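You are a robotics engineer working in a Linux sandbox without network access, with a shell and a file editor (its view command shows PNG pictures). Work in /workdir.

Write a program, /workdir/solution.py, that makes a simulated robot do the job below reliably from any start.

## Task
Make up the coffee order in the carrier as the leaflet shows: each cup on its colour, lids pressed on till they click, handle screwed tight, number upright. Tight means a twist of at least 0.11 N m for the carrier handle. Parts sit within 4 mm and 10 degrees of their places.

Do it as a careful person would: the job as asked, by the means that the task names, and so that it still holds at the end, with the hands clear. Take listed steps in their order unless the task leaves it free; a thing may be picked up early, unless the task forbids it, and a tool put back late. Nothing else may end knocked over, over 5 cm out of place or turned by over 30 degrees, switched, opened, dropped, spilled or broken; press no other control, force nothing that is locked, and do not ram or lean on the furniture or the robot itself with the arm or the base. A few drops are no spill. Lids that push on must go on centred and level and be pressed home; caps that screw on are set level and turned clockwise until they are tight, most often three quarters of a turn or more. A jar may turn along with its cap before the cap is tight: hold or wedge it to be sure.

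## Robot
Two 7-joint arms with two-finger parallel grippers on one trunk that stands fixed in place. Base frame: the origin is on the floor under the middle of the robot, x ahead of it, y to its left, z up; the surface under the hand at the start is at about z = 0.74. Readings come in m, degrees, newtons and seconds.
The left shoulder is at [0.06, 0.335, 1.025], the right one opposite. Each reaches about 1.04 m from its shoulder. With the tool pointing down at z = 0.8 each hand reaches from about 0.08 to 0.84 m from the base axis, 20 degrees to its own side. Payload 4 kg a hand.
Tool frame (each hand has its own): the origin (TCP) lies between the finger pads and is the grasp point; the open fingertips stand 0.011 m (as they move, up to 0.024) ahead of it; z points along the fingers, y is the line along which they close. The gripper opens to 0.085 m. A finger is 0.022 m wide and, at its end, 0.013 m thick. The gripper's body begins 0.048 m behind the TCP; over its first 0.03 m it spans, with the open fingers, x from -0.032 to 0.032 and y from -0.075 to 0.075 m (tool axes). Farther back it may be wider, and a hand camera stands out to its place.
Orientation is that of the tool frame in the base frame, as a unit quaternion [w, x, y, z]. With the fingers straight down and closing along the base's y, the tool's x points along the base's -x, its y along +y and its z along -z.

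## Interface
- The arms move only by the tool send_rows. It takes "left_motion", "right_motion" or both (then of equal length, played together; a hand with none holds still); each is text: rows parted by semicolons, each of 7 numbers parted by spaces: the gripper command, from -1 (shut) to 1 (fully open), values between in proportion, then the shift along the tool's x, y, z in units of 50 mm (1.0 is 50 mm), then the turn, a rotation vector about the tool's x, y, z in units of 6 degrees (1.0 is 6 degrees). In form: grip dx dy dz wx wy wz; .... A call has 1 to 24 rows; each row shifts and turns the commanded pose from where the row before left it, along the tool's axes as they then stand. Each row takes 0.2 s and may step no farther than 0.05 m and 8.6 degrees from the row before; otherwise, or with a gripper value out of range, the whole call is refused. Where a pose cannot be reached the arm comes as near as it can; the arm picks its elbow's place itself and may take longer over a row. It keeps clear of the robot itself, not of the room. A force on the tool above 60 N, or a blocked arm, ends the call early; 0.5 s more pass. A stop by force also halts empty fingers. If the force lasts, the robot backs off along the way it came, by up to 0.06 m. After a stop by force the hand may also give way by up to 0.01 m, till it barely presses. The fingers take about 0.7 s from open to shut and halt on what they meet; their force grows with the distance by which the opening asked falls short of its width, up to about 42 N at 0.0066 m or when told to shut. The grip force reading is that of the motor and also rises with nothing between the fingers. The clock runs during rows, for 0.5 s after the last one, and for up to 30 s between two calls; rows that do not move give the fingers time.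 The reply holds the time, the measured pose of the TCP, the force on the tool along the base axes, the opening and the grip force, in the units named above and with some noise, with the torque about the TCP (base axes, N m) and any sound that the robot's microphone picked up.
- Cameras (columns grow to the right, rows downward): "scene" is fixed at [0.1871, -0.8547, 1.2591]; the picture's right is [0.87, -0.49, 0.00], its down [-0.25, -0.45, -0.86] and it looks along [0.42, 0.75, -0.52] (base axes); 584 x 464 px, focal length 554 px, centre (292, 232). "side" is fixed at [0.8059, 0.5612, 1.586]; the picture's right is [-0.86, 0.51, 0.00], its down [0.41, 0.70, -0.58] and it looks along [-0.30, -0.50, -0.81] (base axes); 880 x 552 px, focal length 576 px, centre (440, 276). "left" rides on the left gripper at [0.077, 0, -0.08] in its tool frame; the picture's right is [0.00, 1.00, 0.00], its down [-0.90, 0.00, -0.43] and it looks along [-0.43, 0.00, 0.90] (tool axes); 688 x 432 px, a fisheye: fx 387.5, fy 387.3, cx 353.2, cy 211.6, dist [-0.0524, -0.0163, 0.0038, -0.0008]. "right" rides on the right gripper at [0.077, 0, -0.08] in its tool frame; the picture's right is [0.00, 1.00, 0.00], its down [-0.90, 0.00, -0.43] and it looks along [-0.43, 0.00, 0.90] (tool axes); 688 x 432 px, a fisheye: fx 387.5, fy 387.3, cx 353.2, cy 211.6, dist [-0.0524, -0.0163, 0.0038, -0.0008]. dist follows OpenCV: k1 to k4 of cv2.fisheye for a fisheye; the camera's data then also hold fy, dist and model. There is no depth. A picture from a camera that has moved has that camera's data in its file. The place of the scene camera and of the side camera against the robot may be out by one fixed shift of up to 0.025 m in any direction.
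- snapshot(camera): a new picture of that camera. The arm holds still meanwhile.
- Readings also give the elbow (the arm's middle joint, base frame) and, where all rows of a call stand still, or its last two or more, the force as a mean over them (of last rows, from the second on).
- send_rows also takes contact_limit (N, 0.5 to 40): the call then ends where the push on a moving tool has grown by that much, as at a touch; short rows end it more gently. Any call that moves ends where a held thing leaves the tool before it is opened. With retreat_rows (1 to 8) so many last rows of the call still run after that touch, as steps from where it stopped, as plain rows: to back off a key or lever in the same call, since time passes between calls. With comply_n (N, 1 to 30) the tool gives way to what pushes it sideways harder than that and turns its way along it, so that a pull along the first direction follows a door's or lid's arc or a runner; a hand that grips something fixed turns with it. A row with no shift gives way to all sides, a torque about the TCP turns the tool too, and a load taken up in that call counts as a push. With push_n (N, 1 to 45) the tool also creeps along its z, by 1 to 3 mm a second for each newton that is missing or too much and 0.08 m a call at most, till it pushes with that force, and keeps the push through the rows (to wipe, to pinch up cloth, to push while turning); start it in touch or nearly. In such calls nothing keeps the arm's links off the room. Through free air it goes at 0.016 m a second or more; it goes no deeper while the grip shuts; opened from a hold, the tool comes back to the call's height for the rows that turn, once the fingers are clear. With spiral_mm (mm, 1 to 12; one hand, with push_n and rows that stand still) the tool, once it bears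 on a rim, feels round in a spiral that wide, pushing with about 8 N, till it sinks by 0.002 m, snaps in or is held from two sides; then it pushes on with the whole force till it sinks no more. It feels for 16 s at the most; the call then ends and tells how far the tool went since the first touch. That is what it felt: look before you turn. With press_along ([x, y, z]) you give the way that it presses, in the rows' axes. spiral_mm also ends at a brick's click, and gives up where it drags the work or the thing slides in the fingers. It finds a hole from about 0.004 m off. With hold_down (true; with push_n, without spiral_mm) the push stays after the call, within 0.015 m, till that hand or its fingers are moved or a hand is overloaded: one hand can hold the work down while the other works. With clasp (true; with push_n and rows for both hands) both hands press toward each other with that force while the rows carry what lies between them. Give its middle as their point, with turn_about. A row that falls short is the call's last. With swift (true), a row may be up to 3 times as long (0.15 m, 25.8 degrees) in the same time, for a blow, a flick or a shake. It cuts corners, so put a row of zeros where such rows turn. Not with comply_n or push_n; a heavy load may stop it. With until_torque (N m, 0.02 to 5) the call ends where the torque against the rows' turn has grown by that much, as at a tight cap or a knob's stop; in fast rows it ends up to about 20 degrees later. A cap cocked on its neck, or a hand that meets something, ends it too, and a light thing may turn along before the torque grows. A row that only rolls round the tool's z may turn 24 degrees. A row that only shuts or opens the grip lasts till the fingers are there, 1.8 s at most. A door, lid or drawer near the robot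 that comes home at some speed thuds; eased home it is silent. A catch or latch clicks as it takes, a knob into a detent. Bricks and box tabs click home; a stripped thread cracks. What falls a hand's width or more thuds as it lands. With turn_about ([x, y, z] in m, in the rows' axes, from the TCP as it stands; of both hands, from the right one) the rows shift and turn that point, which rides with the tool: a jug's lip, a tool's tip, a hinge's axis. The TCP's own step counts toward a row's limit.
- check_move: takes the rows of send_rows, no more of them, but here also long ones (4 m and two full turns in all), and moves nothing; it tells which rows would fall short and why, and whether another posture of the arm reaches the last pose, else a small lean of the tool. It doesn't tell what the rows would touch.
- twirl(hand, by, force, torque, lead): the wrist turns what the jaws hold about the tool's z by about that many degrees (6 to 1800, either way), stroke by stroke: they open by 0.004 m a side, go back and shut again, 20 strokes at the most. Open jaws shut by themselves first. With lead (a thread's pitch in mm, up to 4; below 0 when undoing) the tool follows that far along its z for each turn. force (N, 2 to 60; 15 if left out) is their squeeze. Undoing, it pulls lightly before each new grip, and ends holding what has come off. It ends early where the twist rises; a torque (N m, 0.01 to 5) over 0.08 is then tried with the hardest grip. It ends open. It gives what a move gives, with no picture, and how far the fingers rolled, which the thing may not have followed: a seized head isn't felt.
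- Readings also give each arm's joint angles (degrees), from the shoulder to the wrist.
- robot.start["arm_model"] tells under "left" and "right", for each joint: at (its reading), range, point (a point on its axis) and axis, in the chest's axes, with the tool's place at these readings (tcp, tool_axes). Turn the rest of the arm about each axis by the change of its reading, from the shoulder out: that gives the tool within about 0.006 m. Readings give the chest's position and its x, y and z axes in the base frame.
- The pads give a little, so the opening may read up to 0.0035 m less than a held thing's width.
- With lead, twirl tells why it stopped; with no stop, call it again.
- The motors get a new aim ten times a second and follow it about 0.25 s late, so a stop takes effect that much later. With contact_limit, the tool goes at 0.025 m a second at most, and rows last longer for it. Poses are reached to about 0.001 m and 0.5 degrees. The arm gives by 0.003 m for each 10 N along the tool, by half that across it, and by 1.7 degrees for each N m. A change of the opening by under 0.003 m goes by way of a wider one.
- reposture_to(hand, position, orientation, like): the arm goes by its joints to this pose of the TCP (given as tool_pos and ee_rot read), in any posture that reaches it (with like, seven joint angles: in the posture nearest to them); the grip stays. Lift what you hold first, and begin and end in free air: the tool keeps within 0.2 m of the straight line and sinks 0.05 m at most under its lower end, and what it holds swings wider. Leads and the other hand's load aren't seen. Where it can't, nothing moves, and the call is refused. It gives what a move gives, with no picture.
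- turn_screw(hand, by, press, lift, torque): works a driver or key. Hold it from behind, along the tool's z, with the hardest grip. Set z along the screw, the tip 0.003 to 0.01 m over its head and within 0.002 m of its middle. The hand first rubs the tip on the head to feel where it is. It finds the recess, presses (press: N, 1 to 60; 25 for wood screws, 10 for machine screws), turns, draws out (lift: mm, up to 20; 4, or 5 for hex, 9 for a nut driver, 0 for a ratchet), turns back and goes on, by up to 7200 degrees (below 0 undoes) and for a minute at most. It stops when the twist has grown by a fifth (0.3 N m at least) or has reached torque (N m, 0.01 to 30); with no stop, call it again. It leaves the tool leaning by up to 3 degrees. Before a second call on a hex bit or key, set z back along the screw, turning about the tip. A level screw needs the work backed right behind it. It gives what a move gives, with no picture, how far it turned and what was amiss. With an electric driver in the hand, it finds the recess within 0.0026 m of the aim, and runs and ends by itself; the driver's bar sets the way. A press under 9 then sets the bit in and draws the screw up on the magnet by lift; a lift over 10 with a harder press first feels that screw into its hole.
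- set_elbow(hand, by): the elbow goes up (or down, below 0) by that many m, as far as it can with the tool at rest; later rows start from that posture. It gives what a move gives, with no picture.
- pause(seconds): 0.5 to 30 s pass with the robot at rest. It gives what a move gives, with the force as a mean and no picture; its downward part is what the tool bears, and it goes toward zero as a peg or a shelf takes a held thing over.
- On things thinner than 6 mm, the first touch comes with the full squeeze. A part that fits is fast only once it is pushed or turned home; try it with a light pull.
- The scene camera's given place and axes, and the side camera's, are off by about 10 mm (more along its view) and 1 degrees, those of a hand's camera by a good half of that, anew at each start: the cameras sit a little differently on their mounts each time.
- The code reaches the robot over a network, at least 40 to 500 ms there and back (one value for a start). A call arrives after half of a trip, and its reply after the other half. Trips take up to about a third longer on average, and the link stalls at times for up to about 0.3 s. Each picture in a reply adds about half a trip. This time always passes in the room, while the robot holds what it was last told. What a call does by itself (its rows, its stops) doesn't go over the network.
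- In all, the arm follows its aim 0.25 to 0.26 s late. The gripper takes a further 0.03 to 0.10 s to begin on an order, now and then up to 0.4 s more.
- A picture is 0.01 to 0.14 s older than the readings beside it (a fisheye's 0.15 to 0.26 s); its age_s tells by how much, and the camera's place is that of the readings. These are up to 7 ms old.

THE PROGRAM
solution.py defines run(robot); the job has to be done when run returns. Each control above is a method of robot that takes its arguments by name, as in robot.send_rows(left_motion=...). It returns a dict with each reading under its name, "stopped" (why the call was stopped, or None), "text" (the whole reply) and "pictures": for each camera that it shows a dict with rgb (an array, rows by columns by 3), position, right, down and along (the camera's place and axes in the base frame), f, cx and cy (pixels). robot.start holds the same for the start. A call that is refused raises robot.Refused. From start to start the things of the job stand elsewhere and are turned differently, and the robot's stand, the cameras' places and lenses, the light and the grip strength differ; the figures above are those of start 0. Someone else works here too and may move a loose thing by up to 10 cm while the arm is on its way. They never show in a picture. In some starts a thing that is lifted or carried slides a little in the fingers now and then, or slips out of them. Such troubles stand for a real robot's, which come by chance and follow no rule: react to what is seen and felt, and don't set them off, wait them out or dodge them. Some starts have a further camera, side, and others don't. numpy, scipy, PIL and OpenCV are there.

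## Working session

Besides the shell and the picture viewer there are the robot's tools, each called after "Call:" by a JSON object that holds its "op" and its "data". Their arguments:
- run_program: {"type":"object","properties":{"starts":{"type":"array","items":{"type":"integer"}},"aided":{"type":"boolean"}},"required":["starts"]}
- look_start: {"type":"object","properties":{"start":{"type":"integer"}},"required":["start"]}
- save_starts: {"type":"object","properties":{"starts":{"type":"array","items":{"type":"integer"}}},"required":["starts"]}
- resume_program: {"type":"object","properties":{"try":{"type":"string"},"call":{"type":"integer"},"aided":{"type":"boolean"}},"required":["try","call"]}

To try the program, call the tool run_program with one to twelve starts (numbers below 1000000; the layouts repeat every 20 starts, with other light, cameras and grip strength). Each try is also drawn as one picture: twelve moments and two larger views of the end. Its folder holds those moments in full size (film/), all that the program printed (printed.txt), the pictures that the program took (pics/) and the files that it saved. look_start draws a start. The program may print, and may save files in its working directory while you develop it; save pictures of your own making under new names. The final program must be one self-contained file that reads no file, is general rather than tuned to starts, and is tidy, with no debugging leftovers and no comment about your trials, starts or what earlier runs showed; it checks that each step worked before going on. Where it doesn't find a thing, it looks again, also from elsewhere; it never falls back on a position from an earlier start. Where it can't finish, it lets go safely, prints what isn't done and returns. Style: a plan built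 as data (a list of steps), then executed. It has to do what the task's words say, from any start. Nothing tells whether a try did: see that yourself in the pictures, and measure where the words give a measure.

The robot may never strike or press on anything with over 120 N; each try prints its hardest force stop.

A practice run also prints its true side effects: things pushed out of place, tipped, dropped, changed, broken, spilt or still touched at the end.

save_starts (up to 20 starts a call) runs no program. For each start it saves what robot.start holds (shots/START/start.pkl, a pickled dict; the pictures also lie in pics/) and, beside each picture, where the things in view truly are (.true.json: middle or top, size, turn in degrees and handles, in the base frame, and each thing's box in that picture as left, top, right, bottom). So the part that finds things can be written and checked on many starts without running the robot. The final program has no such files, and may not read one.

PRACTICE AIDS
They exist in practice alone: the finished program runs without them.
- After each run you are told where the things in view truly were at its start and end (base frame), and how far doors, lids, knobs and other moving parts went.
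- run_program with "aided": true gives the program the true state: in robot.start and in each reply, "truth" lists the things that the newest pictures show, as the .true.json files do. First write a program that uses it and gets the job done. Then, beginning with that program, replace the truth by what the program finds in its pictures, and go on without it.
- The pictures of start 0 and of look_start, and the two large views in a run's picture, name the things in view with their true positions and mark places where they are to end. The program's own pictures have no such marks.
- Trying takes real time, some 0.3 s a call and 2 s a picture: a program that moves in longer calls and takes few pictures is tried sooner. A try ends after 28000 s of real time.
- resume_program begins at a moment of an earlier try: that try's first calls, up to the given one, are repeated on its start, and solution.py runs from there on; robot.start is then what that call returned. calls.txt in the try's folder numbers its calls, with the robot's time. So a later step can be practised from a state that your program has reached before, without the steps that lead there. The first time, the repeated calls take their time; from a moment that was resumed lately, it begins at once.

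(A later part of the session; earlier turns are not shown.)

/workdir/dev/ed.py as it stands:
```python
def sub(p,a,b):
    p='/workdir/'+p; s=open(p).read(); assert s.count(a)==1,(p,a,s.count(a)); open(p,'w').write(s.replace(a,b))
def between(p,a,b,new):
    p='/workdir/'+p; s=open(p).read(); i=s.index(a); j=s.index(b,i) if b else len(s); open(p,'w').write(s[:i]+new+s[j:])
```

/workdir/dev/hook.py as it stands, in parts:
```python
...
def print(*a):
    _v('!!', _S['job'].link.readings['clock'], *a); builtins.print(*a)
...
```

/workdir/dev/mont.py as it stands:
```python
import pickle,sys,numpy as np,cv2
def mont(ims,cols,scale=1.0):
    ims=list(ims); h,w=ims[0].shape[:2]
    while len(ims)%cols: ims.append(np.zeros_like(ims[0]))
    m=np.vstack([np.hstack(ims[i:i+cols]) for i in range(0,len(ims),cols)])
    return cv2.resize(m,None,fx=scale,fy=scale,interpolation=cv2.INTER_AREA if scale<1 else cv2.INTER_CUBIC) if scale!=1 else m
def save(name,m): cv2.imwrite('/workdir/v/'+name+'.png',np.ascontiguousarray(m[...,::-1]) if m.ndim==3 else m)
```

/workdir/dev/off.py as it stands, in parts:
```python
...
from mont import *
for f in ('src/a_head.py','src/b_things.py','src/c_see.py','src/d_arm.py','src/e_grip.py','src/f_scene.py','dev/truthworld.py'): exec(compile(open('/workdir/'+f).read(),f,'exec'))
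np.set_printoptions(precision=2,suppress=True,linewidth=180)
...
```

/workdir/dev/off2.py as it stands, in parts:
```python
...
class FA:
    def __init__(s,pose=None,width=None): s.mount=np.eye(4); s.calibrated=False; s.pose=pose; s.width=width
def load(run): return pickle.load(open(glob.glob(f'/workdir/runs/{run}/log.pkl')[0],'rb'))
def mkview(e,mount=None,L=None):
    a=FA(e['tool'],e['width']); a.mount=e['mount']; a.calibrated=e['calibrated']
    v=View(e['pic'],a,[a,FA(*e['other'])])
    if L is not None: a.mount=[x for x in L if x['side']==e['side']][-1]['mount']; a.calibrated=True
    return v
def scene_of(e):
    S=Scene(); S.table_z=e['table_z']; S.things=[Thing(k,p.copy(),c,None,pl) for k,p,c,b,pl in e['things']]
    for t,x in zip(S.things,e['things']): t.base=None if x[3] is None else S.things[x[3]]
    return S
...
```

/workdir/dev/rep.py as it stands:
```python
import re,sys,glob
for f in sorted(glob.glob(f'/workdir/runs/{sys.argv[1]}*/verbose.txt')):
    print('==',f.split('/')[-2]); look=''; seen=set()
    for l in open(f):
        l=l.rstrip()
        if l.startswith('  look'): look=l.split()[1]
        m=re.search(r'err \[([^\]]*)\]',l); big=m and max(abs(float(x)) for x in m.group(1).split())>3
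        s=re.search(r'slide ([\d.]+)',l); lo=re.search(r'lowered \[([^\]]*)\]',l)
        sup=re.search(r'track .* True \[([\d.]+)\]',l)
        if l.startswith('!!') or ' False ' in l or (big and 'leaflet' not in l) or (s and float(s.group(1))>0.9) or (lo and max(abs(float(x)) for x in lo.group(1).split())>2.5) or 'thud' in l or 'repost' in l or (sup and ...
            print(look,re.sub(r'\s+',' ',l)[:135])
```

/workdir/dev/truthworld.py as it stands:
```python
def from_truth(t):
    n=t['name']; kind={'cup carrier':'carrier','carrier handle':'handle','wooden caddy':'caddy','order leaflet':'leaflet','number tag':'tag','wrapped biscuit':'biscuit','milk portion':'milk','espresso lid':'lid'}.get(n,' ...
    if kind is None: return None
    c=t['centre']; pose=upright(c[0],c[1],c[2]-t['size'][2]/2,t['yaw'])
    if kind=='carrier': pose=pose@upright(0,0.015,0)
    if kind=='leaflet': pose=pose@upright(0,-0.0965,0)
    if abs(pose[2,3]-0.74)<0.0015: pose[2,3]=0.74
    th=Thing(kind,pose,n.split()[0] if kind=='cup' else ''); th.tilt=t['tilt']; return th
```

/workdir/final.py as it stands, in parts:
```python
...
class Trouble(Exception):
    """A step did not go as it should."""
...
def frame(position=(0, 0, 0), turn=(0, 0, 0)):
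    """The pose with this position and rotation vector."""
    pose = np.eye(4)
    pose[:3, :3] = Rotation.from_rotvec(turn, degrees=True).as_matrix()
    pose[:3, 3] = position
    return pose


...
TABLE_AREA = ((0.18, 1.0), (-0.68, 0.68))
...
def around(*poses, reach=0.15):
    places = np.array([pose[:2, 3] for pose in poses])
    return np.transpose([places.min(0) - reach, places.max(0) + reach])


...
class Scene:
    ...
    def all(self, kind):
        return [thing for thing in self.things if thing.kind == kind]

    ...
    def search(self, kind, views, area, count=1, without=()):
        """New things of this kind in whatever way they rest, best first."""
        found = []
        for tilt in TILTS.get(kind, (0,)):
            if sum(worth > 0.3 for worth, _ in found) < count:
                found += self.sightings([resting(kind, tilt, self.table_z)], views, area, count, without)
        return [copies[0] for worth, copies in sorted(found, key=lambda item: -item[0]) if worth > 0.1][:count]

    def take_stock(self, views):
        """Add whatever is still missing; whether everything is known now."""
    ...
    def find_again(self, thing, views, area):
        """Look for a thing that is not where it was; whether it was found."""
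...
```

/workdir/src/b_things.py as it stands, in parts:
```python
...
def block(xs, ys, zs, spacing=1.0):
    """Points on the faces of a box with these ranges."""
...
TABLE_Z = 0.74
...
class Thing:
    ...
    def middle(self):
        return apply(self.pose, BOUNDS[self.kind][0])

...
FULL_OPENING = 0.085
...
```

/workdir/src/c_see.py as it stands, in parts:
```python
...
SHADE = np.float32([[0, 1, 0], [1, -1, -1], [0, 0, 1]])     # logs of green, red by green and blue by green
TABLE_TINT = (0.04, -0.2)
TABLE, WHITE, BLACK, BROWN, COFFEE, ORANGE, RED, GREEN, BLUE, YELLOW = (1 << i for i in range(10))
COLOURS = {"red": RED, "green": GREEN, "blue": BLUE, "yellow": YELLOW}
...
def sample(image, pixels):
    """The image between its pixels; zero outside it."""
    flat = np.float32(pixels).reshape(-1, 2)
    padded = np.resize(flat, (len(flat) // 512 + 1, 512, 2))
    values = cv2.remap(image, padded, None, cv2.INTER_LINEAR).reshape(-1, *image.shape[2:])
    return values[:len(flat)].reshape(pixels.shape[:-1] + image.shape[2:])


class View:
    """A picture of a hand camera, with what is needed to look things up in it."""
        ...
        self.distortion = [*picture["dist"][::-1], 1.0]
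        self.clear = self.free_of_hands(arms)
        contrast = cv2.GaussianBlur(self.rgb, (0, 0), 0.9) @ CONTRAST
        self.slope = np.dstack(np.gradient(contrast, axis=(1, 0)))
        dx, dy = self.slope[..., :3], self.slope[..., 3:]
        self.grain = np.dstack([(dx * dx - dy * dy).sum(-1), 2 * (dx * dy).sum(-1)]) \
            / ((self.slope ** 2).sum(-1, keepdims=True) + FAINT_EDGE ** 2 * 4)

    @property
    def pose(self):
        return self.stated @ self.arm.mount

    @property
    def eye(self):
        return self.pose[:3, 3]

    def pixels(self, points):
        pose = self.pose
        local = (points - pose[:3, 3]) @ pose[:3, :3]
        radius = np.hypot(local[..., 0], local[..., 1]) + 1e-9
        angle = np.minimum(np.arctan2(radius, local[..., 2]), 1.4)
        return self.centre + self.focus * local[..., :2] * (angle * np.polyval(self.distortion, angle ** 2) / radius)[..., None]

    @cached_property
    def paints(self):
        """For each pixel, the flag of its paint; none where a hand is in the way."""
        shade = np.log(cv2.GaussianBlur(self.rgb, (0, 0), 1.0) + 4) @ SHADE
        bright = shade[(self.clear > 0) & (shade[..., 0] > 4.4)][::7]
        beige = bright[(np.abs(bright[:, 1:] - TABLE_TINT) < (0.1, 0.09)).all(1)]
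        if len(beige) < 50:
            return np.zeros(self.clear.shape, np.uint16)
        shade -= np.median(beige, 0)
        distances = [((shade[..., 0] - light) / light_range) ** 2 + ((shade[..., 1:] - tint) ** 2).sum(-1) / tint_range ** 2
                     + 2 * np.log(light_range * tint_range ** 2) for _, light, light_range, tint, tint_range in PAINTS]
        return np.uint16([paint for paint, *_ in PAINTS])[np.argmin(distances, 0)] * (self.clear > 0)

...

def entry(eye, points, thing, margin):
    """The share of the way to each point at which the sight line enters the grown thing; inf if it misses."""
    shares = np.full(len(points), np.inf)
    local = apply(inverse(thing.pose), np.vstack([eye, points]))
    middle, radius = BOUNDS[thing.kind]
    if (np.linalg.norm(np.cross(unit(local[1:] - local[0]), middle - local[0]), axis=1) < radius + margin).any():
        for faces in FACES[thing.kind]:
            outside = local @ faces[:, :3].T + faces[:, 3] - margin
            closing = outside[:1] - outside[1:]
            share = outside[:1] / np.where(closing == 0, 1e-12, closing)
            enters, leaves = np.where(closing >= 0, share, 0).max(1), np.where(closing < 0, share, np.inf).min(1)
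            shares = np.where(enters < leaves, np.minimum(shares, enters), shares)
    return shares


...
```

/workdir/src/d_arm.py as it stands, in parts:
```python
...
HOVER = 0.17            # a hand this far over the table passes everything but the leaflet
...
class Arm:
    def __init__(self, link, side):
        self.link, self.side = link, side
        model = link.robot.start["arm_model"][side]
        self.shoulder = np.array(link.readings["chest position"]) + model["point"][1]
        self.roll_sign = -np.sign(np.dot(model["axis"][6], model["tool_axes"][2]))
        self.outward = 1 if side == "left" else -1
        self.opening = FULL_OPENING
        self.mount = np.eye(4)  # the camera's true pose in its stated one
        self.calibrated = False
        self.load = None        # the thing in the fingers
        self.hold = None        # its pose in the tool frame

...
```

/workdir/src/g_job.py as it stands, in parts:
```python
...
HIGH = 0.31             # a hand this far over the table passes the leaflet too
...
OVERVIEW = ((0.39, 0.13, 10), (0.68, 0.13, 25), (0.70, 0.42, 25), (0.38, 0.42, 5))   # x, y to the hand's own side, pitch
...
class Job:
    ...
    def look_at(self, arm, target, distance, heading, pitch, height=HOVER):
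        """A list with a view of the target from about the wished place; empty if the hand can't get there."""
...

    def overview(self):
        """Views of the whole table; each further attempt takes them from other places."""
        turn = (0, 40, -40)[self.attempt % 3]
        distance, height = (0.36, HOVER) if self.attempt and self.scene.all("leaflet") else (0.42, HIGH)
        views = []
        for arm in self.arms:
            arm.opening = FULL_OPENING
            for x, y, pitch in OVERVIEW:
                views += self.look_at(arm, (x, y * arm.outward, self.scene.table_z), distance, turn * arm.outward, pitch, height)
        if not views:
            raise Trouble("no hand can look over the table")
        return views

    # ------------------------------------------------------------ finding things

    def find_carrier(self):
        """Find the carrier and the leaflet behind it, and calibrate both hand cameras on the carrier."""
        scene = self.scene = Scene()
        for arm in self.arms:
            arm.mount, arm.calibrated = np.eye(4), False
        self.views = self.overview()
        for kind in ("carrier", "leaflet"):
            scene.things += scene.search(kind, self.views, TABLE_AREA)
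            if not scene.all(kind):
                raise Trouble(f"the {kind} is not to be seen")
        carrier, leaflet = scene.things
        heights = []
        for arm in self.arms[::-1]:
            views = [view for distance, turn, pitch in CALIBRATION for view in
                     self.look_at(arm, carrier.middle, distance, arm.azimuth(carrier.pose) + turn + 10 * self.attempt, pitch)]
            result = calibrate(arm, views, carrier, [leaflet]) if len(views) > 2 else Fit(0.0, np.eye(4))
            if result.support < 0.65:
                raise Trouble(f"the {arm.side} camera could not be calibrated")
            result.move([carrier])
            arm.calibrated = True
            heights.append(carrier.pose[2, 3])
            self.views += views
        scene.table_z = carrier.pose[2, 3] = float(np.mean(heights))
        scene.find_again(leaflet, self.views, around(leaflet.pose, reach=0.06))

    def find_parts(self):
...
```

Call:
{"op": "save_starts", "data": {"starts": [520,521,522,523,524,525,526,527,528,529,530,531,532,533,534,535,536,537,538,539]}}

```text
shots/520: start.pkl, pics/000_scene.true.json, pics/000_right.true.json, pics/000_left.true.json, pics/000_side.true.json
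shots/521: start.pkl, pics/000_scene.true.json, pics/000_right.true.json, pics/000_left.true.json, pics/000_side.true.json
shots/522: start.pkl, pics/000_scene.true.json, pics/000_right.true.json, pics/000_left.true.json, pics/000_side.true.json
shots/523: start.pkl, pics/000_scene.true.json, pics/000_right.true.json, pics/000_left.true.json, pics/000_side.true.json
shots/524: start.pkl, pics/000_scene.true.json, pics/000_right.true.json, pics/000_left.true.json, pics/000_side.true.json
shots/525: start.pkl, pics/000_scene.true.json, pics/000_right.true.json, pics/000_left.true.json, pics/000_side.true.json
shots/526: start.pkl, pics/000_scene.true.json, pics/000_right.true.json, pics/000_left.true.json, pics/000_side.true.json
shots/527: start.pkl, pics/000_scene.true.json, pics/000_right.true.json, pics/000_left.true.json, pics/000_side.true.json
shots/528: start.pkl, pics/000_scene.true.json, pics/000_right.true.json, pics/000_left.true.json, pics/000_side.true.json
shots/529: start.pkl, pics/000_scene.true.json, pics/000_right.true.json, pics/000_left.true.json, pics/000_side.true.json
shots/530: start.pkl, pics/000_scene.true.json, pics/000_right.true.json, pics/000_left.true.json, pics/000_side.true.json
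shots/531: start.pkl, pics/000_scene.true.json, pics/000_right.true.json, pics/000_left.true.json, pics/000_side.true.json
shots/532: start.pkl, pics/000_scene.true.json, pics/000_right.true.json, pics/000_left.true.json, pics/000_side.true.json
shots/533: start.pkl, pics/000_scene.true.json, pics/000_right.true.json, pics/000_left.true.json, pics/000_side.true.json
shots/534: start.pkl, pics/000_scene.true.json, pics/000_right.true.json, pics/000_left.true.json, pics/000_side.true.json
shots/535: start.pkl, pics/000_scene.true.json, pics/000_right.true.json, pics/000_left.true.json, pics/000_side.true.json
shots/536: start.pkl, pics/000_scene.true.json, pics/000_right.true.json, pics/000_left.true.json, pics/000_side.true.json
shots/537: start.pkl, pics/000_scene.true.json, pics/000_right.true.json, pics/000_left.true.json, pics/000_side.true.json
shots/538: start.pkl, pics/000_scene.true.json, pics/000_right.true.json, pics/000_left.true.json, pics/000_side.true.json
shots/539: start.pkl, pics/000_scene.true.json, pics/000_right.true.json, pics/000_left.true.json, pics/000_side.true.json
```

Call:
{"op": "save_starts", "data": {"starts": [540,541,542,543,544,545,546,547,548,549,550,551,552,553,554,555,556,557,558,559]}}

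```text
shots/540: start.pkl, pics/000_scene.true.json, pics/000_right.true.json, pics/000_left.true.json, pics/000_side.true.json
shots/541: start.pkl, pics/000_scene.true.json, pics/000_right.true.json, pics/000_left.true.json, pics/000_side.true.json
shots/542: start.pkl, pics/000_scene.true.json, pics/000_right.true.json, pics/000_left.true.json, pics/000_side.true.json
shots/543: start.pkl, pics/000_scene.true.json, pics/000_right.true.json, pics/000_left.true.json, pics/000_side.true.json
shots/544: start.pkl, pics/000_scene.true.json, pics/000_right.true.json, pics/000_left.true.json, pics/000_side.true.json
shots/545: start.pkl, pics/000_scene.true.json, pics/000_right.true.json, pics/000_left.true.json, pics/000_side.true.json
shots/546: start.pkl, pics/000_scene.true.json, pics/000_right.true.json, pics/000_left.true.json, pics/000_side.true.json
shots/547: start.pkl, pics/000_scene.true.json, pics/000_right.true.json, pics/000_left.true.json, pics/000_side.true.json
shots/548: start.pkl, pics/000_scene.true.json, pics/000_right.true.json, pics/000_left.true.json, pics/000_side.true.json
shots/549: start.pkl, pics/000_scene.true.json, pics/000_right.true.json, pics/000_left.true.json, pics/000_side.true.json
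shots/550: start.pkl, pics/000_scene.true.json, pics/000_right.true.json, pics/000_left.true.json, pics/000_side.true.json
shots/551: start.pkl, pics/000_scene.true.json, pics/000_right.true.json, pics/000_left.true.json, pics/000_side.true.json
shots/552: start.pkl, pics/000_scene.true.json, pics/000_right.true.json, pics/000_left.true.json, pics/000_side.true.json
shots/553: start.pkl, pics/000_scene.true.json, pics/000_right.true.json, pics/000_left.true.json, pics/000_side.true.json
shots/554: start.pkl, pics/000_scene.true.json, pics/000_right.true.json, pics/000_left.true.json, pics/000_side.true.json
shots/555: start.pkl, pics/000_scene.true.json, pics/000_right.true.json, pics/000_left.true.json, pics/000_side.true.json
shots/556: start.pkl, pics/000_scene.true.json, pics/000_right.true.json, pics/000_left.true.json, pics/000_side.true.json
shots/557: start.pkl, pics/000_scene.true.json, pics/000_right.true.json, pics/000_left.true.json, pics/000_side.true.json
shots/558: start.pkl, pics/000_scene.true.json, pics/000_right.true.json, pics/000_left.true.json, pics/000_side.true.json
shots/559: start.pkl, pics/000_scene.true.json, pics/000_right.true.json, pics/000_left.true.json, pics/000_side.true.json
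```

```bash
cd /workdir && cat > dev/t22.py <<'E'
exec(open('/workdir/dev/off2.py').read())
import os
G=np.stack(np.meshgrid(np.arange(0.36,0.8,0.01),np.arange(-0.55,0.55,0.01),[0.74]),-1).reshape(-1,3)
rows=[]
for n in sorted(os.listdir('shots'),key=int):
    st=pickle.load(open(f'shots/{n}/start.pkl','rb'))
    arms={}
    for side in ('left','right'):
        w,x,y,z=st[side+'_ee_rot']; arms[side]=FA(frame(st[side+'_tool_pos'],Rotation.from_quat([x,y,z,w]).as_rotvec(degrees=True)),st[side+'_gripper_width'])
    for side in ('left','right'):
        v=View(st['pictures'][side],arms[side],list(arms.values())); px=v.pixels(G); ok=sample(v.clear,px)>0.5
        sh=sample(np.log(cv2.GaussianBlur(v.rgb,(0,0),1.0)+4)@SHADE,px[ok]); m=np.median(sh,0)
        g=v.rgb[...,1]; noise=np.median(np.abs(sample(g-cv2.GaussianBlur(g,(0,0),1.5),np.round(px[ok]))))*1.48
        sl=np.linalg.norm(v.slope[...,[0,3]],axis=-1)[v.clear>0]
        rows.append((int(n),side,*m,noise,np.percentile(sl,99.7),np.median(sl),np.uint8(v.rgb)))
A=np.array([r[2:8] for r in rows])
print(len(A)); print(np.percentile(A,[0,2,10,50,90,98,100],axis=0).round(2))
pick=[]
for c in range(6):
    o=np.argsort(A[:,c]); 
    for i in (o[0],o[-1]): print(c,rows[i][:2],A[i].round(2)); pick.append(i)
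print([ (rows[i][:2],A[i,1:3].round(2)) for i in np.argsort(-np.linalg.norm(A[:,1:3]-np.median(A[:,1:3],0),axis=1))[:10]])
save('t22',mont([rows[i][8] for i in pick],4,0.6))
E
python dev/t22.py
```

```text
160
[[ 4.92 -0.06 -0.29  0.94 27.08  0.49]
 [ 4.98 -0.01 -0.27  1.   28.58  0.5 ]
 [ 5.07  0.01 -0.24  1.05 32.79  0.57]
 [ 5.2   0.05 -0.2   1.16 38.84  0.72]
 [ 5.33  0.08 -0.15  1.32 45.53  0.91]
 [ 5.39  0.12 -0.14  1.42 49.97  1.04]
 [ 5.45  0.16 -0.07  1.63 52.28  1.17]]
0 (541, 'right') [ 4.92  0.07 -0.2   1.27 35.39  0.57]
0 (547, 'left') [ 5.45  0.03 -0.17  1.16 49.62  0.83]
1 (504, 'left') [ 5.28 -0.06 -0.14  1.1  45.51  0.8 ]
1 (543, 'left') [ 5.2   0.16 -0.24  1.26 38.46  0.71]
2 (7, 'left') [ 5.24  0.11 -0.29  1.21 41.57  0.86]
2 (13, 'right') [ 5.24 -0.04 -0.07  1.21 39.5   0.78]
3 (8, 'left') [ 5.1   0.06 -0.17  0.94 28.98  0.66]
3 (527, 'right') [ 5.33  0.05 -0.21  1.63 45.38  0.75]
4 (533, 'right') [ 5.13  0.04 -0.2   1.12 27.08  0.49]
4 (13, 'left') [ 5.34  0.03 -0.14  1.47 52.28  1.05]
5 (536, 'right') [ 5.09  0.03 -0.17  1.08 31.15  0.49]
5 (14, 'left') [ 5.26  0.02 -0.23  1.42 47.3   1.17]
[((13, 'right'), array([-0.04, -0.07], dtype=float32)), ((504, 'left'), array([-0.06, -0.14], dtype=float32)), ((543, 'left'), array([ 0.16, -0.24], dtype=float32)), ((7, 'left'), array([ 0.11, -0.29], dtype=float32)), ((556, 'left'), array([ 0.13, -0.27], dtype=float32)), ((16, 'right'), array([ 0.11, -0.27], dtype=float32)), ((557, 'left'), array([ 0.11, -0.27], dtype=float32)), ((15, 'left'), array([-0.02, -0.14], dtype=float32)), ((538, 'right'), array([ 0.12, -0.25], dtype=float32)), ((553, 'left'), array([ 0.13, -0.24], dtype=float32))]
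```

```bash
cd /workdir && cp -r src src_bak4 && cat dev/ed.py build.sh && python - <<'E'
import sys; sys.path.insert(0,'dev')
from ed import *
sub('src/c_see.py','TABLE_TINT = (0.04, -0.2)\n','')
between('src/c_see.py','    @cached_property\n    def paints(self):','        if len(beige) < 50:','''    @property
    def shade(self):
        return np.log(cv2.GaussianBlur(self.rgb, (0, 0), 1.0) + 4) @ SHADE

    @cached_property
    def paints(self):
        """For each pixel, the flag of its paint; none where a hand is in the way."""
        shade = self.shade
        beige = shade[(self.clear > 0) & (np.abs(shade - self.arm.table_shade) < (0.8, 0.05, 0.05)).all(-1)]
''')
E
sed -n 52,75p src/c_see.py
```

```text
def sub(p,a,b):
    p='/workdir/'+p; s=open(p).read(); assert s.count(a)==1,(p,a,s.count(a)); open(p,'w').write(s.replace(a,b))
def between(p,a,b,new):
    p='/workdir/'+p; s=open(p).read(); i=s.index(a); j=s.index(b,i) if b else len(s); open(p,'w').write(s[:i]+new+s[j:])
#!/bin/bash
cd /workdir
python - "$1" <<'PY'
import sys
parts=[open(f'src/{n}.py').read().strip('\n') for n in ('a_head','b_things','c_see','d_arm','e_grip','f_scene','g_job')]
text='\n\n\n'.join(parts)+'\n'
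open('final.py','w').write(text)
open('solution.py','w').write(text+(open('dev/hook.py').read() if sys.argv[1]=='dev' else ''))
PY
python -m pyflakes final.py 2>/dev/null; python -c "import ast;ast.parse(open('solution.py').read())"; wc -l solution.py
        local = (points - pose[:3, 3]) @ pose[:3, :3]
        radius = np.hypot(local[..., 0], local[..., 1]) + 1e-9
        angle = np.minimum(np.arctan2(radius, local[..., 2]), 1.4)
        return self.centre + self.focus * local[..., :2] * (angle * np.polyval(self.distortion, angle ** 2) / radius)[..., None]

    @property
    def shade(self):
        return np.log(cv2.GaussianBlur(self.rgb, (0, 0), 1.0) + 4) @ SHADE

    @cached_property
    def paints(self):
        """For each pixel, the flag of its paint; none where a hand is in the way."""
        shade = self.shade
        beige = shade[(self.clear > 0) & (np.abs(shade - self.arm.table_shade) < (0.8, 0.05, 0.05)).all(-1)]
        if len(beige) < 50:
            return np.zeros(self.clear.shape, np.uint16)
        shade -= np.median(beige, 0)
        distances = [((shade[..., 0] - light) / light_range) ** 2 + ((shade[..., 1:] - tint) ** 2).sum(-1) / tint_range ** 2
                     + 2 * np.log(light_range * tint_range ** 2) for _, light, light_range, tint, tint_range in PAINTS]
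        return np.uint16([paint for paint, *_ in PAINTS])[np.argmin(distances, 0)] * (self.clear > 0)

    def paint_at(self, points):
        columns, rows = np.moveaxis(np.int32(self.pixels(points) + 0.5), -1, 0)
        return self.paints[rows.clip(0, self.paints.shape[0] - 1), columns.clip(0, self.paints.shape[1] - 1)]
```

```bash
cd /workdir && python - <<'E'
import sys; sys.path.insert(0,'dev')
from ed import *
sub('src/c_see.py','def entry(eye, points, thing, margin):','''def table_shade(views):
    """The table's shade in these views of one camera: that of most of the area in front of the robot."""
    points = block((0.36, 0.8), (-0.55, 0.55), (TABLE_Z, TABLE_Z), 0.01)
    return np.median(np.vstack([sample(view.shade, view.pixels(points))[sample(view.clear, view.pixels(points)) > 0.99]
                                for view in views]), 0)


def entry(eye, points, thing, margin):''')
sub('src/d_arm.py','''        self.calibrated = False
''','''        self.calibrated = False
        self.table_shade = None     # in its camera's pictures
''')
between('src/g_job.py','    def overview(self):','    # ------------------------------------------------------------ finding things','''    def overview(self):
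        """Views of the whole table; each further attempt takes them from other places."""
        turn = (0, 40, -40)[self.attempt % 3]
        distance, height = (0.36, HOVER) if self.attempt and self.scene.all("leaflet") else (0.42, HIGH)
        views = []
        for arm in self.arms:
            arm.opening = FULL_OPENING
            own = [view for x, y, pitch in OVERVIEW for view in
                   self.look_at(arm, (x, y * arm.outward, self.scene.table_z), distance, turn * arm.outward, pitch, height)]
            if not own:
                raise Trouble(f"the {arm.side} hand can't look over the table")
            arm.table_shade = table_shade(own)
            views += own
        return views

''')
sub('src/g_job.py','''        scene.find_again(leaflet, self.views, around(leaflet.pose, reach=0.06))
''','''        if not any(scene.find_again(leaflet, self.views, area) for area in (around(leaflet.pose, reach=0.06), TABLE_AREA)):
            raise Trouble("the leaflet is not to be seen")
''')
sub('dev/off2.py','''    if L is not None: a.mount''','''    if L is not None:
        if (id(L),e['side']) not in _SH: _SH[id(L),e['side']]=table_shade([mkview(x) for x in L[:8] if x['side']==e['side']]); _KEEP[:]=[L]
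        a.table_shade=_SH[id(L),e['side']]
    if L is not None: a.mount''')
sub('dev/off2.py','def load(run): return','_SH={}; _KEEP=[]\ndef load(run): _SH.clear(); return')
E
./build.sh dev; cat > dev/t23.py <<'E'
exec(open('/workdir/dev/off2.py').read())
for run in sys.argv[1:]:
    L=load(run)
    V=[mkview(L[i],L=L) for i in range(16)]
    e=[e for e in L if len(e['things'])>2][0]; S=scene_of(e); S.things=S.things[:1]; t0=time.time()
    S.things+=S.search('leaflet',V,TABLE_AREA)
    print(run,S.take_stock(V),round(time.time()-t0),' '.join(f'{t.name}{np.round(t.middle[:2], 3)}' for t in S.things[1:2]+S.things[6:]))
E
python dev/t23.py 017_start107 017_start106
```

```text
1653 solution.py
017_start107 True 46 leaflet[ 0.844 -0.131] lid[ 0.555 -0.346] lid[ 0.667 -0.076] lid[ 0.511 -0.53 ] lid[ 0.389 -0.545] milk[0.549 0.23 ] milk[0.76  0.253] handle[ 0.449 -0.424] red cup[0.398 0.176] yellow cup[0.673 0.027] green cup[0.412 0.347] blue cup[0.659 0.186]
017_start106 True 37 leaflet[0.814 0.166] lid[ 0.49  -0.251] lid[ 0.391 -0.056] lid[ 0.766 -0.255] lid[ 0.379 -0.246] milk[0.667 0.421] milk[0.368 0.132] handle[ 0.7   -0.107] green cup[0.573 0.343] yellow cup[0.468 0.315] blue cup[0.466 0.414] red cup[0.373 0.315]
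```

Call:
{"op": "run_program", "data": {"starts": [107,110,113,114], "aided": true}}

```text
start 107: the program ran to its end; ended at 847 s after 490 calls; force stops 0; side effects: none; picture: runs/021_start107/film.png
truly, at the start (base frame, m): cup carrier middle [0.474, -0.082, 0.754], turned 81.0 degrees; red espresso cup middle [0.398, 0.176, 0.771], turned -66.0 degrees; green espresso cup middle [0.411, 0.348, 0.771], turned -33.0 degrees; blue espresso cup middle [0.658, 0.187, 0.771], turned -53.0 degrees; yellow espresso cup middle [0.673, 0.028, 0.771], turned 18.0 degrees; milk portion middle [0.548, 0.23, 0.753], turned -174.0 degrees; wrapped biscuit middle [0.649, -0.413, 0.784], turned -93.0 degrees; milk portion middle [0.76, 0.253, 0.753], turned -151.0 degrees; wrapped biscuit middle [0.645, -0.478, 0.784], turned -93.0 degrees; number tag middle [0.653, -0.342, 0.784], turned -93.0 degrees; espresso lid middle [0.511, -0.53, 0.748], turned -63.0 degrees; espresso lid middle [0.39, -0.545, 0.748], turned 94.0 degrees; espresso lid middle [0.667, -0.076, 0.748], turned 126.0 degrees; espresso lid middle [0.556, -0.346, 0.748], turned 164.0 degrees; carrier handle middle [0.449, -0.424, 0.797], turned 0.0 degrees; wooden caddy middle [0.65, -0.383, 0.755], turned -93.0 degrees
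truly, at the end (base frame, m): cup carrier middle [0.477, -0.082, 0.754], turned 81.0 degrees; red espresso cup middle [0.407, -0.146, 0.776], turned -95.0 degrees; green espresso cup middle [0.429, 0.001, 0.776], turned -107.0 degrees; blue espresso cup middle [0.493, -0.159, 0.776], turned -92.0 degrees; yellow espresso cup middle [0.516, -0.013, 0.776], turned -1.0 degrees; milk portion middle [0.519, -0.089, 0.758], turned -172.0 degrees; wrapped biscuit middle [0.572, -0.022, 0.775], turned 81.0 degrees; milk portion middle [0.403, -0.071, 0.758], turned 127.0 degrees; wrapped biscuit middle [0.549, -0.167, 0.775], turned 81.0 degrees; number tag middle [0.561, -0.094, 0.775], turned 81.0 degrees; espresso lid middle [0.407, -0.146, 0.81], turned -51.0 degrees; espresso lid middle [0.493, -0.159, 0.81], turned -175.0 degrees; espresso lid middle [0.516, -0.013, 0.81], turned 138.0 degrees; espresso lid middle [0.429, 0.001, 0.81], turned -105.0 degrees; carrier handle middle [0.462, -0.079, 0.809], turned 41.0 degrees; hazelnut syrup bottle middle [0.5, 0.75, 0.812], turned -90.0 degrees
The order is made up.

start 110: the program ran to its end; ended at 869 s after 425 calls; force stops 0; side effects: none; picture: runs/021_start110/film.png
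truly, at the start (base frame, m): cup carrier middle [0.506, -0.107, 0.754], turned -87.0 degrees; red espresso cup middle [0.507, 0.106, 0.771], turned 19.0 degrees; green espresso cup middle [0.712, 0.047, 0.771], turned 28.0 degrees; blue espresso cup middle [0.484, 0.258, 0.771], turned 99.0 degrees; yellow espresso cup middle [0.7, 0.236, 0.771], turned -118.0 degrees; milk portion middle [0.652, 0.137, 0.753], turned -20.0 degrees; wrapped biscuit middle [0.628, -0.402, 0.784], turned -91.0 degrees; milk portion middle [0.391, 0.238, 0.753], turned 95.0 degrees; wrapped biscuit middle [0.626, -0.467, 0.784], turned -91.0 degrees; number tag middle [0.629, -0.33, 0.784], turned -91.0 degrees; espresso lid middle [0.705, -0.17, 0.748], turned -126.0 degrees; espresso lid middle [0.458, -0.435, 0.748], turned -97.0 degrees; espresso lid middle [0.749, -0.421, 0.748], turned 105.0 degrees; espresso lid middle [0.465, -0.558, 0.748], turned 66.0 degrees; carrier handle middle [0.415, -0.323, 0.797], turned -24.0 degrees; wooden caddy middle [0.628, -0.372, 0.755], turned -91.0 degrees
truly, at the end (base frame, m): cup carrier middle [0.508, -0.104, 0.754], turned -87.0 degrees; red espresso cup middle [0.563, -0.026, 0.776], turned 22.0 degrees; green espresso cup middle [0.571, -0.174, 0.776], turned 11.0 degrees; blue espresso cup middle [0.474, -0.031, 0.776], turned 71.0 degrees; yellow espresso cup middle [0.482, -0.179, 0.776], turned -165.0 degrees; milk portion middle [0.466, -0.106, 0.758], turned -78.0 degrees; wrapped biscuit middle [0.427, -0.183, 0.775], turned -87.0 degrees; milk portion middle [0.581, -0.099, 0.758], turned 108.0 degrees; wrapped biscuit middle [0.419, -0.035, 0.775], turned -87.0 degrees; number tag middle [0.422, -0.11, 0.775],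 turned -87.0 degrees; espresso lid middle [0.571, -0.174, 0.81], turned -123.0 degrees; espresso lid middle [0.563, -0.026, 0.81], turned -5.0 degrees; espresso lid middle [0.474, -0.031, 0.81], turned 147.0 degrees; espresso lid middle [0.482, -0.179, 0.81], turned 168.0 degrees; carrier handle middle [0.523, -0.103, 0.809], turned 6.0 degrees; hazelnut syrup bottle middle [0.5, 0.75, 0.812], turned -90.0 degrees
The order is made up.

start 113: the program ran to its end; ended at 920 s after 458 calls; force stops 0; side effects: none; picture: runs/021_start113/film.png
truly, at the start (base frame, m): cup carrier middle [0.523, -0.082, 0.754], turned 86.0 degrees; red espresso cup middle [0.523, 0.149, 0.771], turned -13.0 degrees; green espresso cup middle [0.576, 0.333, 0.771], turned -8.0 degrees; blue espresso cup middle [0.462, 0.387, 0.771], turned -2.0 degrees; yellow espresso cup middle [0.712, 0.175, 0.771], turned -43.0 degrees; milk portion middle [0.703, -0.033, 0.753], turned -41.0 degrees; wrapped biscuit middle [0.649, -0.394, 0.784], turned -94.0 degrees; milk portion middle [0.471, 0.271, 0.753], turned -179.0 degrees; wrapped biscuit middle [0.645, -0.458, 0.784], turned -94.0 degrees; number tag middle [0.653, -0.322, 0.784], turned -94.0 degrees; espresso lid middle [0.558, -0.257, 0.748], turned -90.0 degrees; espresso lid middle [0.406, -0.337, 0.748], turned 35.0 degrees; espresso lid middle [0.78, -0.365, 0.748], turned 121.0 degrees; espresso lid middle [0.505, -0.379, 0.748], turned 88.0 degrees; carrier handle middle [0.756, 0.045, 0.797], turned -137.0 degrees; wooden caddy middle [0.651, -0.364, 0.755], turned -94.0 degrees
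truly, at the end (base frame, m): cup carrier middle [0.524, -0.086, 0.754], turned 86.0 degrees; red espresso cup middle [0.46, -0.157, 0.776], turned -6.0 degrees; green espresso cup middle [0.47, -0.009, 0.776], turned -41.0 degrees; blue espresso cup middle [0.547, -0.162, 0.776], turned -14.0 degrees; yellow espresso cup middle [0.558, -0.015, 0.776], turned -65.0 degrees; milk portion middle [0.45, -0.082, 0.758], turned -4.0 degrees; wrapped biscuit middle [0.613, -0.017, 0.775], turned 86.0 degrees; milk portion middle [0.567, -0.09, 0.758], turned 137.0 degrees; wrapped biscuit middle [0.604, -0.166, 0.775], turned 86.0 degrees; number tag middle [0.609, -0.093, 0.775], turned 86.0 degrees; espresso lid middle [0.47, -0.009, 0.81], turned -23.0 degrees; espresso lid middle [0.547, -0.162, 0.81], turned 51.0 degrees; espresso lid middle [0.46, -0.157, 0.81], turned 117.0 degrees; espresso lid middle [0.558, -0.015, 0.81], turned 175.0 degrees; carrier handle middle [0.509, -0.085, 0.809], turned -171.0 degrees; wooden caddy middle [0.65, -0.364, 0.755], turned -93.0 degrees
The order is made up.

start 114: the program ran to its end; ended at 818 s after 453 calls; force stops 0; side effects: none; picture: runs/021_start114/film.png
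truly, at the start (base frame, m): cup carrier middle [0.46, -0.051, 0.754], turned 96.0 degrees; red espresso cup middle [0.411, 0.301, 0.771], turned 72.0 degrees; green espresso cup middle [0.633, 0.091, 0.771], turned 76.0 degrees; blue espresso cup middle [0.552, 0.24, 0.771], turned -138.0 degrees; yellow espresso cup middle [0.446, 0.185, 0.771], turned -175.0 degrees; milk portion middle [0.36, 0.113, 0.753], turned -90.0 degrees; wrapped biscuit middle [0.623, -0.359, 0.784], turned -89.0 degrees; milk portion middle [0.73, 0.239, 0.753], turned 102.0 degrees; wrapped biscuit middle [0.625, -0.424, 0.784], turned -89.0 degrees; number tag middle [0.621, -0.287, 0.784], turned -89.0 degrees; espresso lid middle [0.417, -0.242, 0.748], turned -107.0 degrees; espresso lid middle [0.42, -0.474, 0.748], turned -75.0 degrees; espresso lid middle [0.522, -0.373, 0.748], turned -80.0 degrees; espresso lid middle [0.712, -0.409, 0.748], turned -166.0 degrees; carrier handle middle [0.66, -0.033, 0.797], turned -9.0 degrees; wooden caddy middle [0.622, -0.329, 0.755], turned -89.0 degrees
truly, at the end (base frame, m): cup carrier middle [0.461, -0.055, 0.754], turned 97.0 degrees; red espresso cup middle [0.411, -0.136, 0.776], turned 29.0 degrees; green espresso cup middle [0.393, 0.011, 0.776], turned 13.0 degrees; blue espresso cup middle [0.498, -0.125, 0.776], turned -131.0 degrees; yellow espresso cup middle [0.481, 0.022, 0.776], turned -119.0 degrees; milk portion middle [0.504, -0.05, 0.758], turned -119.0 degrees; wrapped biscuit middle [0.538, 0.028, 0.775], turned 97.0 degrees; milk portion middle [0.388, -0.063, 0.758], turned 22.0 degrees; wrapped biscuit middle [0.554, -0.118, 0.775], turned 97.0 degrees; number tag middle [0.545, -0.046, 0.775], turned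 97.0 degrees; espresso lid middle [0.393, 0.011, 0.81], turned -23.0 degrees; espresso lid middle [0.411, -0.136, 0.81], turned 13.0 degrees; espresso lid middle [0.498, -0.125, 0.81], turned -2.0 degrees; espresso lid middle [0.481, 0.022, 0.81], turned -119.0 degrees; carrier handle middle [0.446, -0.057, 0.809], turned 4.0 degrees; hazelnut syrup bottle middle [0.5, 0.8, 0.812], turned -90.0 degrees
The order is made up.
```

Call:
{"op": "run_program", "data": {"starts": [116,117,118,100], "aided": true}}

```text
start 116: the program ran to its end; ended at 800 s after 445 calls; force stops 0; side effects: none; picture: runs/022_start116/film.png
truly, at the start (base frame, m): cup carrier middle [0.459, -0.026, 0.754], turned -93.0 degrees; red espresso cup middle [0.667, 0.026, 0.771], turned 124.0 degrees; green espresso cup middle [0.475, 0.191, 0.771], turned -41.0 degrees; blue espresso cup middle [0.619, 0.15, 0.771], turned -2.0 degrees; yellow espresso cup middle [0.545, 0.308, 0.771], turned -27.0 degrees; milk portion middle [0.608, 0.412, 0.753], turned -21.0 degrees; wrapped biscuit middle [0.642, -0.28, 0.784], turned -82.0 degrees; milk portion middle [0.654, 0.22, 0.753], turned 112.0 degrees; wrapped biscuit middle [0.652, -0.344, 0.784], turned -82.0 degrees; number tag middle [0.632, -0.209, 0.784], turned -82.0 degrees; espresso lid middle [0.5, -0.272, 0.748], turned -86.0 degrees; espresso lid middle [0.413, -0.435, 0.748], turned 48.0 degrees; espresso lid middle [0.53, -0.435, 0.748], turned -109.0 degrees; espresso lid middle [0.749, -0.351, 0.748], turned -172.0 degrees; carrier handle middle [0.438, -0.232, 0.797], turned 166.0 degrees; wooden caddy middle [0.638, -0.25, 0.755], turned -82.0 degrees
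truly, at the end (base frame, m): cup carrier middle [0.46, -0.024, 0.754], turned -93.0 degrees; red espresso cup middle [0.522, 0.047, 0.776], turned 92.0 degrees; green espresso cup middle [0.515, -0.1, 0.776], turned -23.0 degrees; blue espresso cup middle [0.435, 0.052, 0.776], turned -54.0 degrees; yellow espresso cup middle [0.428, -0.096, 0.776], turned -29.0 degrees; milk portion middle [0.418, -0.021, 0.758], turned -94.0 degrees; wrapped biscuit middle [0.372, -0.094, 0.775], turned -93.0 degrees; milk portion middle [0.534, -0.028, 0.758], turned 79.0 degrees; wrapped biscuit middle [0.379, 0.054, 0.775], turned -93.0 degrees; number tag middle [0.374, -0.019, 0.775], turned -93.0 degrees; espresso lid middle [0.435, 0.052, 0.81], turned 1.0 degrees; espresso lid middle [0.515, -0.1, 0.81], turned 135.0 degrees; espresso lid middle [0.522, 0.047, 0.81], turned -12.0 degrees; espresso lid middle [0.428, -0.096, 0.81], turned -135.0 degrees; carrier handle middle [0.475, -0.025, 0.809], turned -168.0 degrees; hazelnut syrup bottle middle [0.5, 0.85, 0.812], turned -90.0 degrees
The order is made up.

start 117: the program ran to its end; ended at 873 s after 430 calls; force stops 0; side effects: none; picture: runs/022_start117/film.png
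truly, at the start (base frame, m): cup carrier middle [0.535, -0.135, 0.754], turned -86.0 degrees; red espresso cup middle [0.574, 0.155, 0.771], turned 7.0 degrees; green espresso cup middle [0.706, -0.133, 0.771], turned 125.0 degrees; blue espresso cup middle [0.753, 0.26, 0.771], turned -57.0 degrees; yellow espresso cup middle [0.688, 0.165, 0.771], turned 74.0 degrees; milk portion middle [0.643, 0.024, 0.753], turned -1.0 degrees; wrapped biscuit middle [0.68, -0.4, 0.784], turned -90.0 degrees; milk portion middle [0.598, 0.251, 0.753], turned -40.0 degrees; wrapped biscuit middle [0.68, -0.465, 0.784], turned -90.0 degrees; number tag middle [0.68, -0.328, 0.784], turned -90.0 degrees; espresso lid middle [0.559, -0.378, 0.748], turned 72.0 degrees; espresso lid middle [0.462, -0.484, 0.748], turned 77.0 degrees; espresso lid middle [0.825, -0.447, 0.748], turned 90.0 degrees; espresso lid middle [0.582, -0.49, 0.748], turned 140.0 degrees; carrier handle middle [0.758, -0.298, 0.797], turned -169.0 degrees; wooden caddy middle [0.68, -0.37, 0.755], turned -90.0 degrees
truly, at the end (base frame, m): cup carrier middle [0.534, -0.139, 0.754], turned -86.0 degrees; red espresso cup middle [0.587, -0.061, 0.776], turned 22.0 degrees; green espresso cup middle [0.598, -0.208, 0.776], turned 89.0 degrees; blue espresso cup middle [0.499, -0.066, 0.776], turned -123.0 degrees; yellow espresso cup middle [0.51, -0.214, 0.776], turned 69.0 degrees; milk portion middle [0.607, -0.134, 0.758], turned 22.0 degrees; wrapped biscuit middle [0.443, -0.071, 0.775], turned -86.0 degrees; milk portion middle [0.491, -0.141, 0.758], turned -81.0 degrees; wrapped biscuit middle [0.452, -0.219, 0.775], turned -86.0 degrees; number tag middle [0.447, -0.145, 0.775], turned -86.0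 degrees; espresso lid middle [0.587, -0.061, 0.81], turned 145.0 degrees; espresso lid middle [0.499, -0.066, 0.81], turned 91.0 degrees; espresso lid middle [0.598, -0.208, 0.81], turned -164.0 degrees; espresso lid middle [0.51, -0.214, 0.81], turned -146.0 degrees; carrier handle middle [0.549, -0.138, 0.809], turned -136.0 degrees; hazelnut syrup bottle middle [0.55, 0.75, 0.812], turned -90.0 degrees
The order is made up.

start 118: the program ran to its end; ended at 825 s after 472 calls; force stops 0; side effects: none; picture: runs/022_start118/film.png
truly, at the start (base frame, m): cup carrier middle [0.545, 0.058, 0.754], turned -89.0 degrees; red espresso cup middle [0.596, 0.305, 0.771], turned 81.0 degrees; green espresso cup middle [0.707, 0.231, 0.771], turned -95.0 degrees; blue espresso cup middle [0.422, 0.327, 0.771], turned -11.0 degrees; yellow espresso cup middle [0.547, 0.455, 0.771], turned 148.0 degrees; milk portion middle [0.694, 0.019, 0.753], turned 24.0 degrees; wrapped biscuit middle [0.76, -0.213, 0.784], turned -85.0 degrees; milk portion middle [0.692, 0.376, 0.753], turned 99.0 degrees; wrapped biscuit middle [0.766, -0.277, 0.784], turned -85.0 degrees; number tag middle [0.753, -0.141, 0.784], turned -85.0 degrees; espresso lid middle [0.448, -0.242, 0.748], turned 73.0 degrees; espresso lid middle [0.514, -0.435, 0.748], turned 88.0 degrees; espresso lid middle [0.607, -0.156, 0.748], turned -122.0 degrees; espresso lid middle [0.571, -0.341, 0.748], turned 31.0 degrees; carrier handle middle [0.505, -0.348, 0.797], turned -179.0 degrees; wooden caddy middle [0.757, -0.183, 0.755], turned -85.0 degrees
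truly, at the end (base frame, m): cup carrier middle [0.545, 0.059, 0.754], turned -89.0 degrees; red espresso cup middle [0.603, 0.133, 0.776], turned 29.0 degrees; green espresso cup middle [0.604, -0.014, 0.776], turned -124.0 degrees; blue espresso cup middle [0.516, 0.133, 0.776], turned -73.0 degrees; yellow espresso cup middle [0.516, -0.015, 0.776], turned 54.0 degrees; milk portion middle [0.503, 0.059, 0.758], turned -16.0 degrees; wrapped biscuit middle [0.46, -0.016, 0.775], turned -89.0 degrees; milk portion middle [0.618, 0.06, 0.758], turned 69.0 degrees; wrapped biscuit middle [0.459, 0.131, 0.775], turned -89.0 degrees; number tag middle [0.459, 0.058, 0.775], turned -90.0 degrees; espresso lid middle [0.516, 0.133, 0.81], turned 154.0 degrees; espresso lid middle [0.516, -0.015, 0.81], turned 178.0 degrees; espresso lid middle [0.603, 0.133, 0.81], turned -92.0 degrees; espresso lid middle [0.604, -0.014, 0.81], turned 104.0 degrees; carrier handle middle [0.56, 0.059, 0.809], turned -132.0 degrees
put in the number tag: the right hand did not arrive: stopped in row 8 (right hand): the held thing left the tool; the commanded pose is now the measured one
The order is made up.

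start 100: the program ran to its end; ended at 891 s after 504 calls; force stops 0; side effects: none; picture: runs/022_start100/film.png
truly, at the start (base frame, m): cup carrier middle [0.506, -0.026, 0.754], turned 103.0 degrees; red espresso cup middle [0.428, 0.201, 0.771], turned -167.0 degrees; green espresso cup middle [0.576, 0.294, 0.771], turned -146.0 degrees; blue espresso cup middle [0.458, 0.308, 0.771], turned -167.0 degrees; yellow espresso cup middle [0.723, 0.374, 0.771], turned -81.0 degrees; milk portion middle [0.508, 0.207, 0.753], turned -25.0 degrees; wrapped biscuit middle [0.685, -0.218, 0.784], turned -90.0 degrees; milk portion middle [0.854, 0.284, 0.753], turned -169.0 degrees; wrapped biscuit middle [0.685, -0.283, 0.784], turned -90.0 degrees; number tag middle [0.685, -0.146, 0.784], turned -90.0 degrees; espresso lid middle [0.445, -0.465, 0.748], turned 127.0 degrees; espresso lid middle [0.741, -0.444, 0.748], turned 50.0 degrees; espresso lid middle [0.439, -0.279, 0.748], turned 72.0 degrees; espresso lid middle [0.616, -0.409, 0.748], turned -145.0 degrees; carrier handle middle [0.513, -0.255, 0.797], turned 66.0 degrees; wooden caddy middle [0.685, -0.188, 0.755], turned -90.0 degrees
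truly, at the end (base frame, m): cup carrier middle [0.506, -0.027, 0.754], turned 104.0 degrees; red espresso cup middle [0.466, -0.113, 0.776], turned 135.0 degrees; green espresso cup middle [0.431, 0.031, 0.776], turned 98.0 degrees; blue espresso cup middle [0.551, -0.092, 0.776], turned -174.0 degrees; yellow espresso cup middle [0.516, 0.051, 0.776], turned -77.0 degrees; milk portion middle [0.548, -0.016, 0.758], turned -60.0 degrees; wrapped biscuit middle [0.572, 0.065, 0.775], turned 104.0 degrees; milk portion middle [0.435, -0.044, 0.758], turned 155.0 degrees; wrapped biscuit middle [0.607, -0.079, 0.775], turned 104.0 degrees; number tag middle [0.589, -0.006, 0.775], turned 104.0 degrees; espresso lid middle [0.466, -0.113, 0.81], turned -139.0 degrees; espresso lid middle [0.551, -0.092, 0.81], turned 85.0 degrees; espresso lid middle [0.431, 0.031, 0.81], turned 146.0 degrees; espresso lid middle [0.516, 0.051, 0.81], turned -61.0 degrees; carrier handle middle [0.492, -0.031, 0.809], turned 92.0 degrees
The order is made up.
```

```bash
cd /workdir; ls runs | tail -9; python dev/rep.py 021 | cut -c1-170; python dev/rep.py 022 | cut -c1-170
```

```text
017_start111
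021_start107
021_start110
021_start113
021_start114
022_start100
022_start116
022_start117
022_start118
== 021_start107
36  track_held milk None ['slide 6.0 x-0.3 t0.3', 0.86] by [-0.2 0. -6. ] err [ 0. -1.4 -0. ] tilt 0.9/2
100 !! 847.4 The order is made up.
== 021_start110
100 !! 868.7 The order is made up.
== 021_start113
81  track red cup False [0.06] by [0. 0. 0.] err [-0.9 -0.3 -1.3] tilt 0.0/0
100 !! 920.0 The order is made up.
== 021_start114
100 !! 817.6 The order is made up.
== 022_start100
100 !! 890.6 The order is made up.
== 022_start116
100 !! 799.7 The order is made up.
== 022_start117
81  track_held lid None ['slide 3.7 x0.0 t0.3', 0.89] by [-1.8 -0. -3.7] err [-1.1 -0.8 -1.2] tilt 1.0/2
81  track green cup False [0.0] by [0. 0. 0.] err [-1.2 -0.3 -0.7] tilt 0.0/0
100 !! 872.9 The order is made up.
== 022_start118
71  track_held lid None ['slide 3.6 x-0.0 t0.3', 0.74] by [-1.6 0.3 -3.6] err [-0.4 0.4 0.4] tilt 0.5/0
95 !! 726.5 put in the number tag: the right hand did not arrive: stopped in row 8 (right hand): the held thing left the tool; the command
106 !! 825.4 The order is made up.
```

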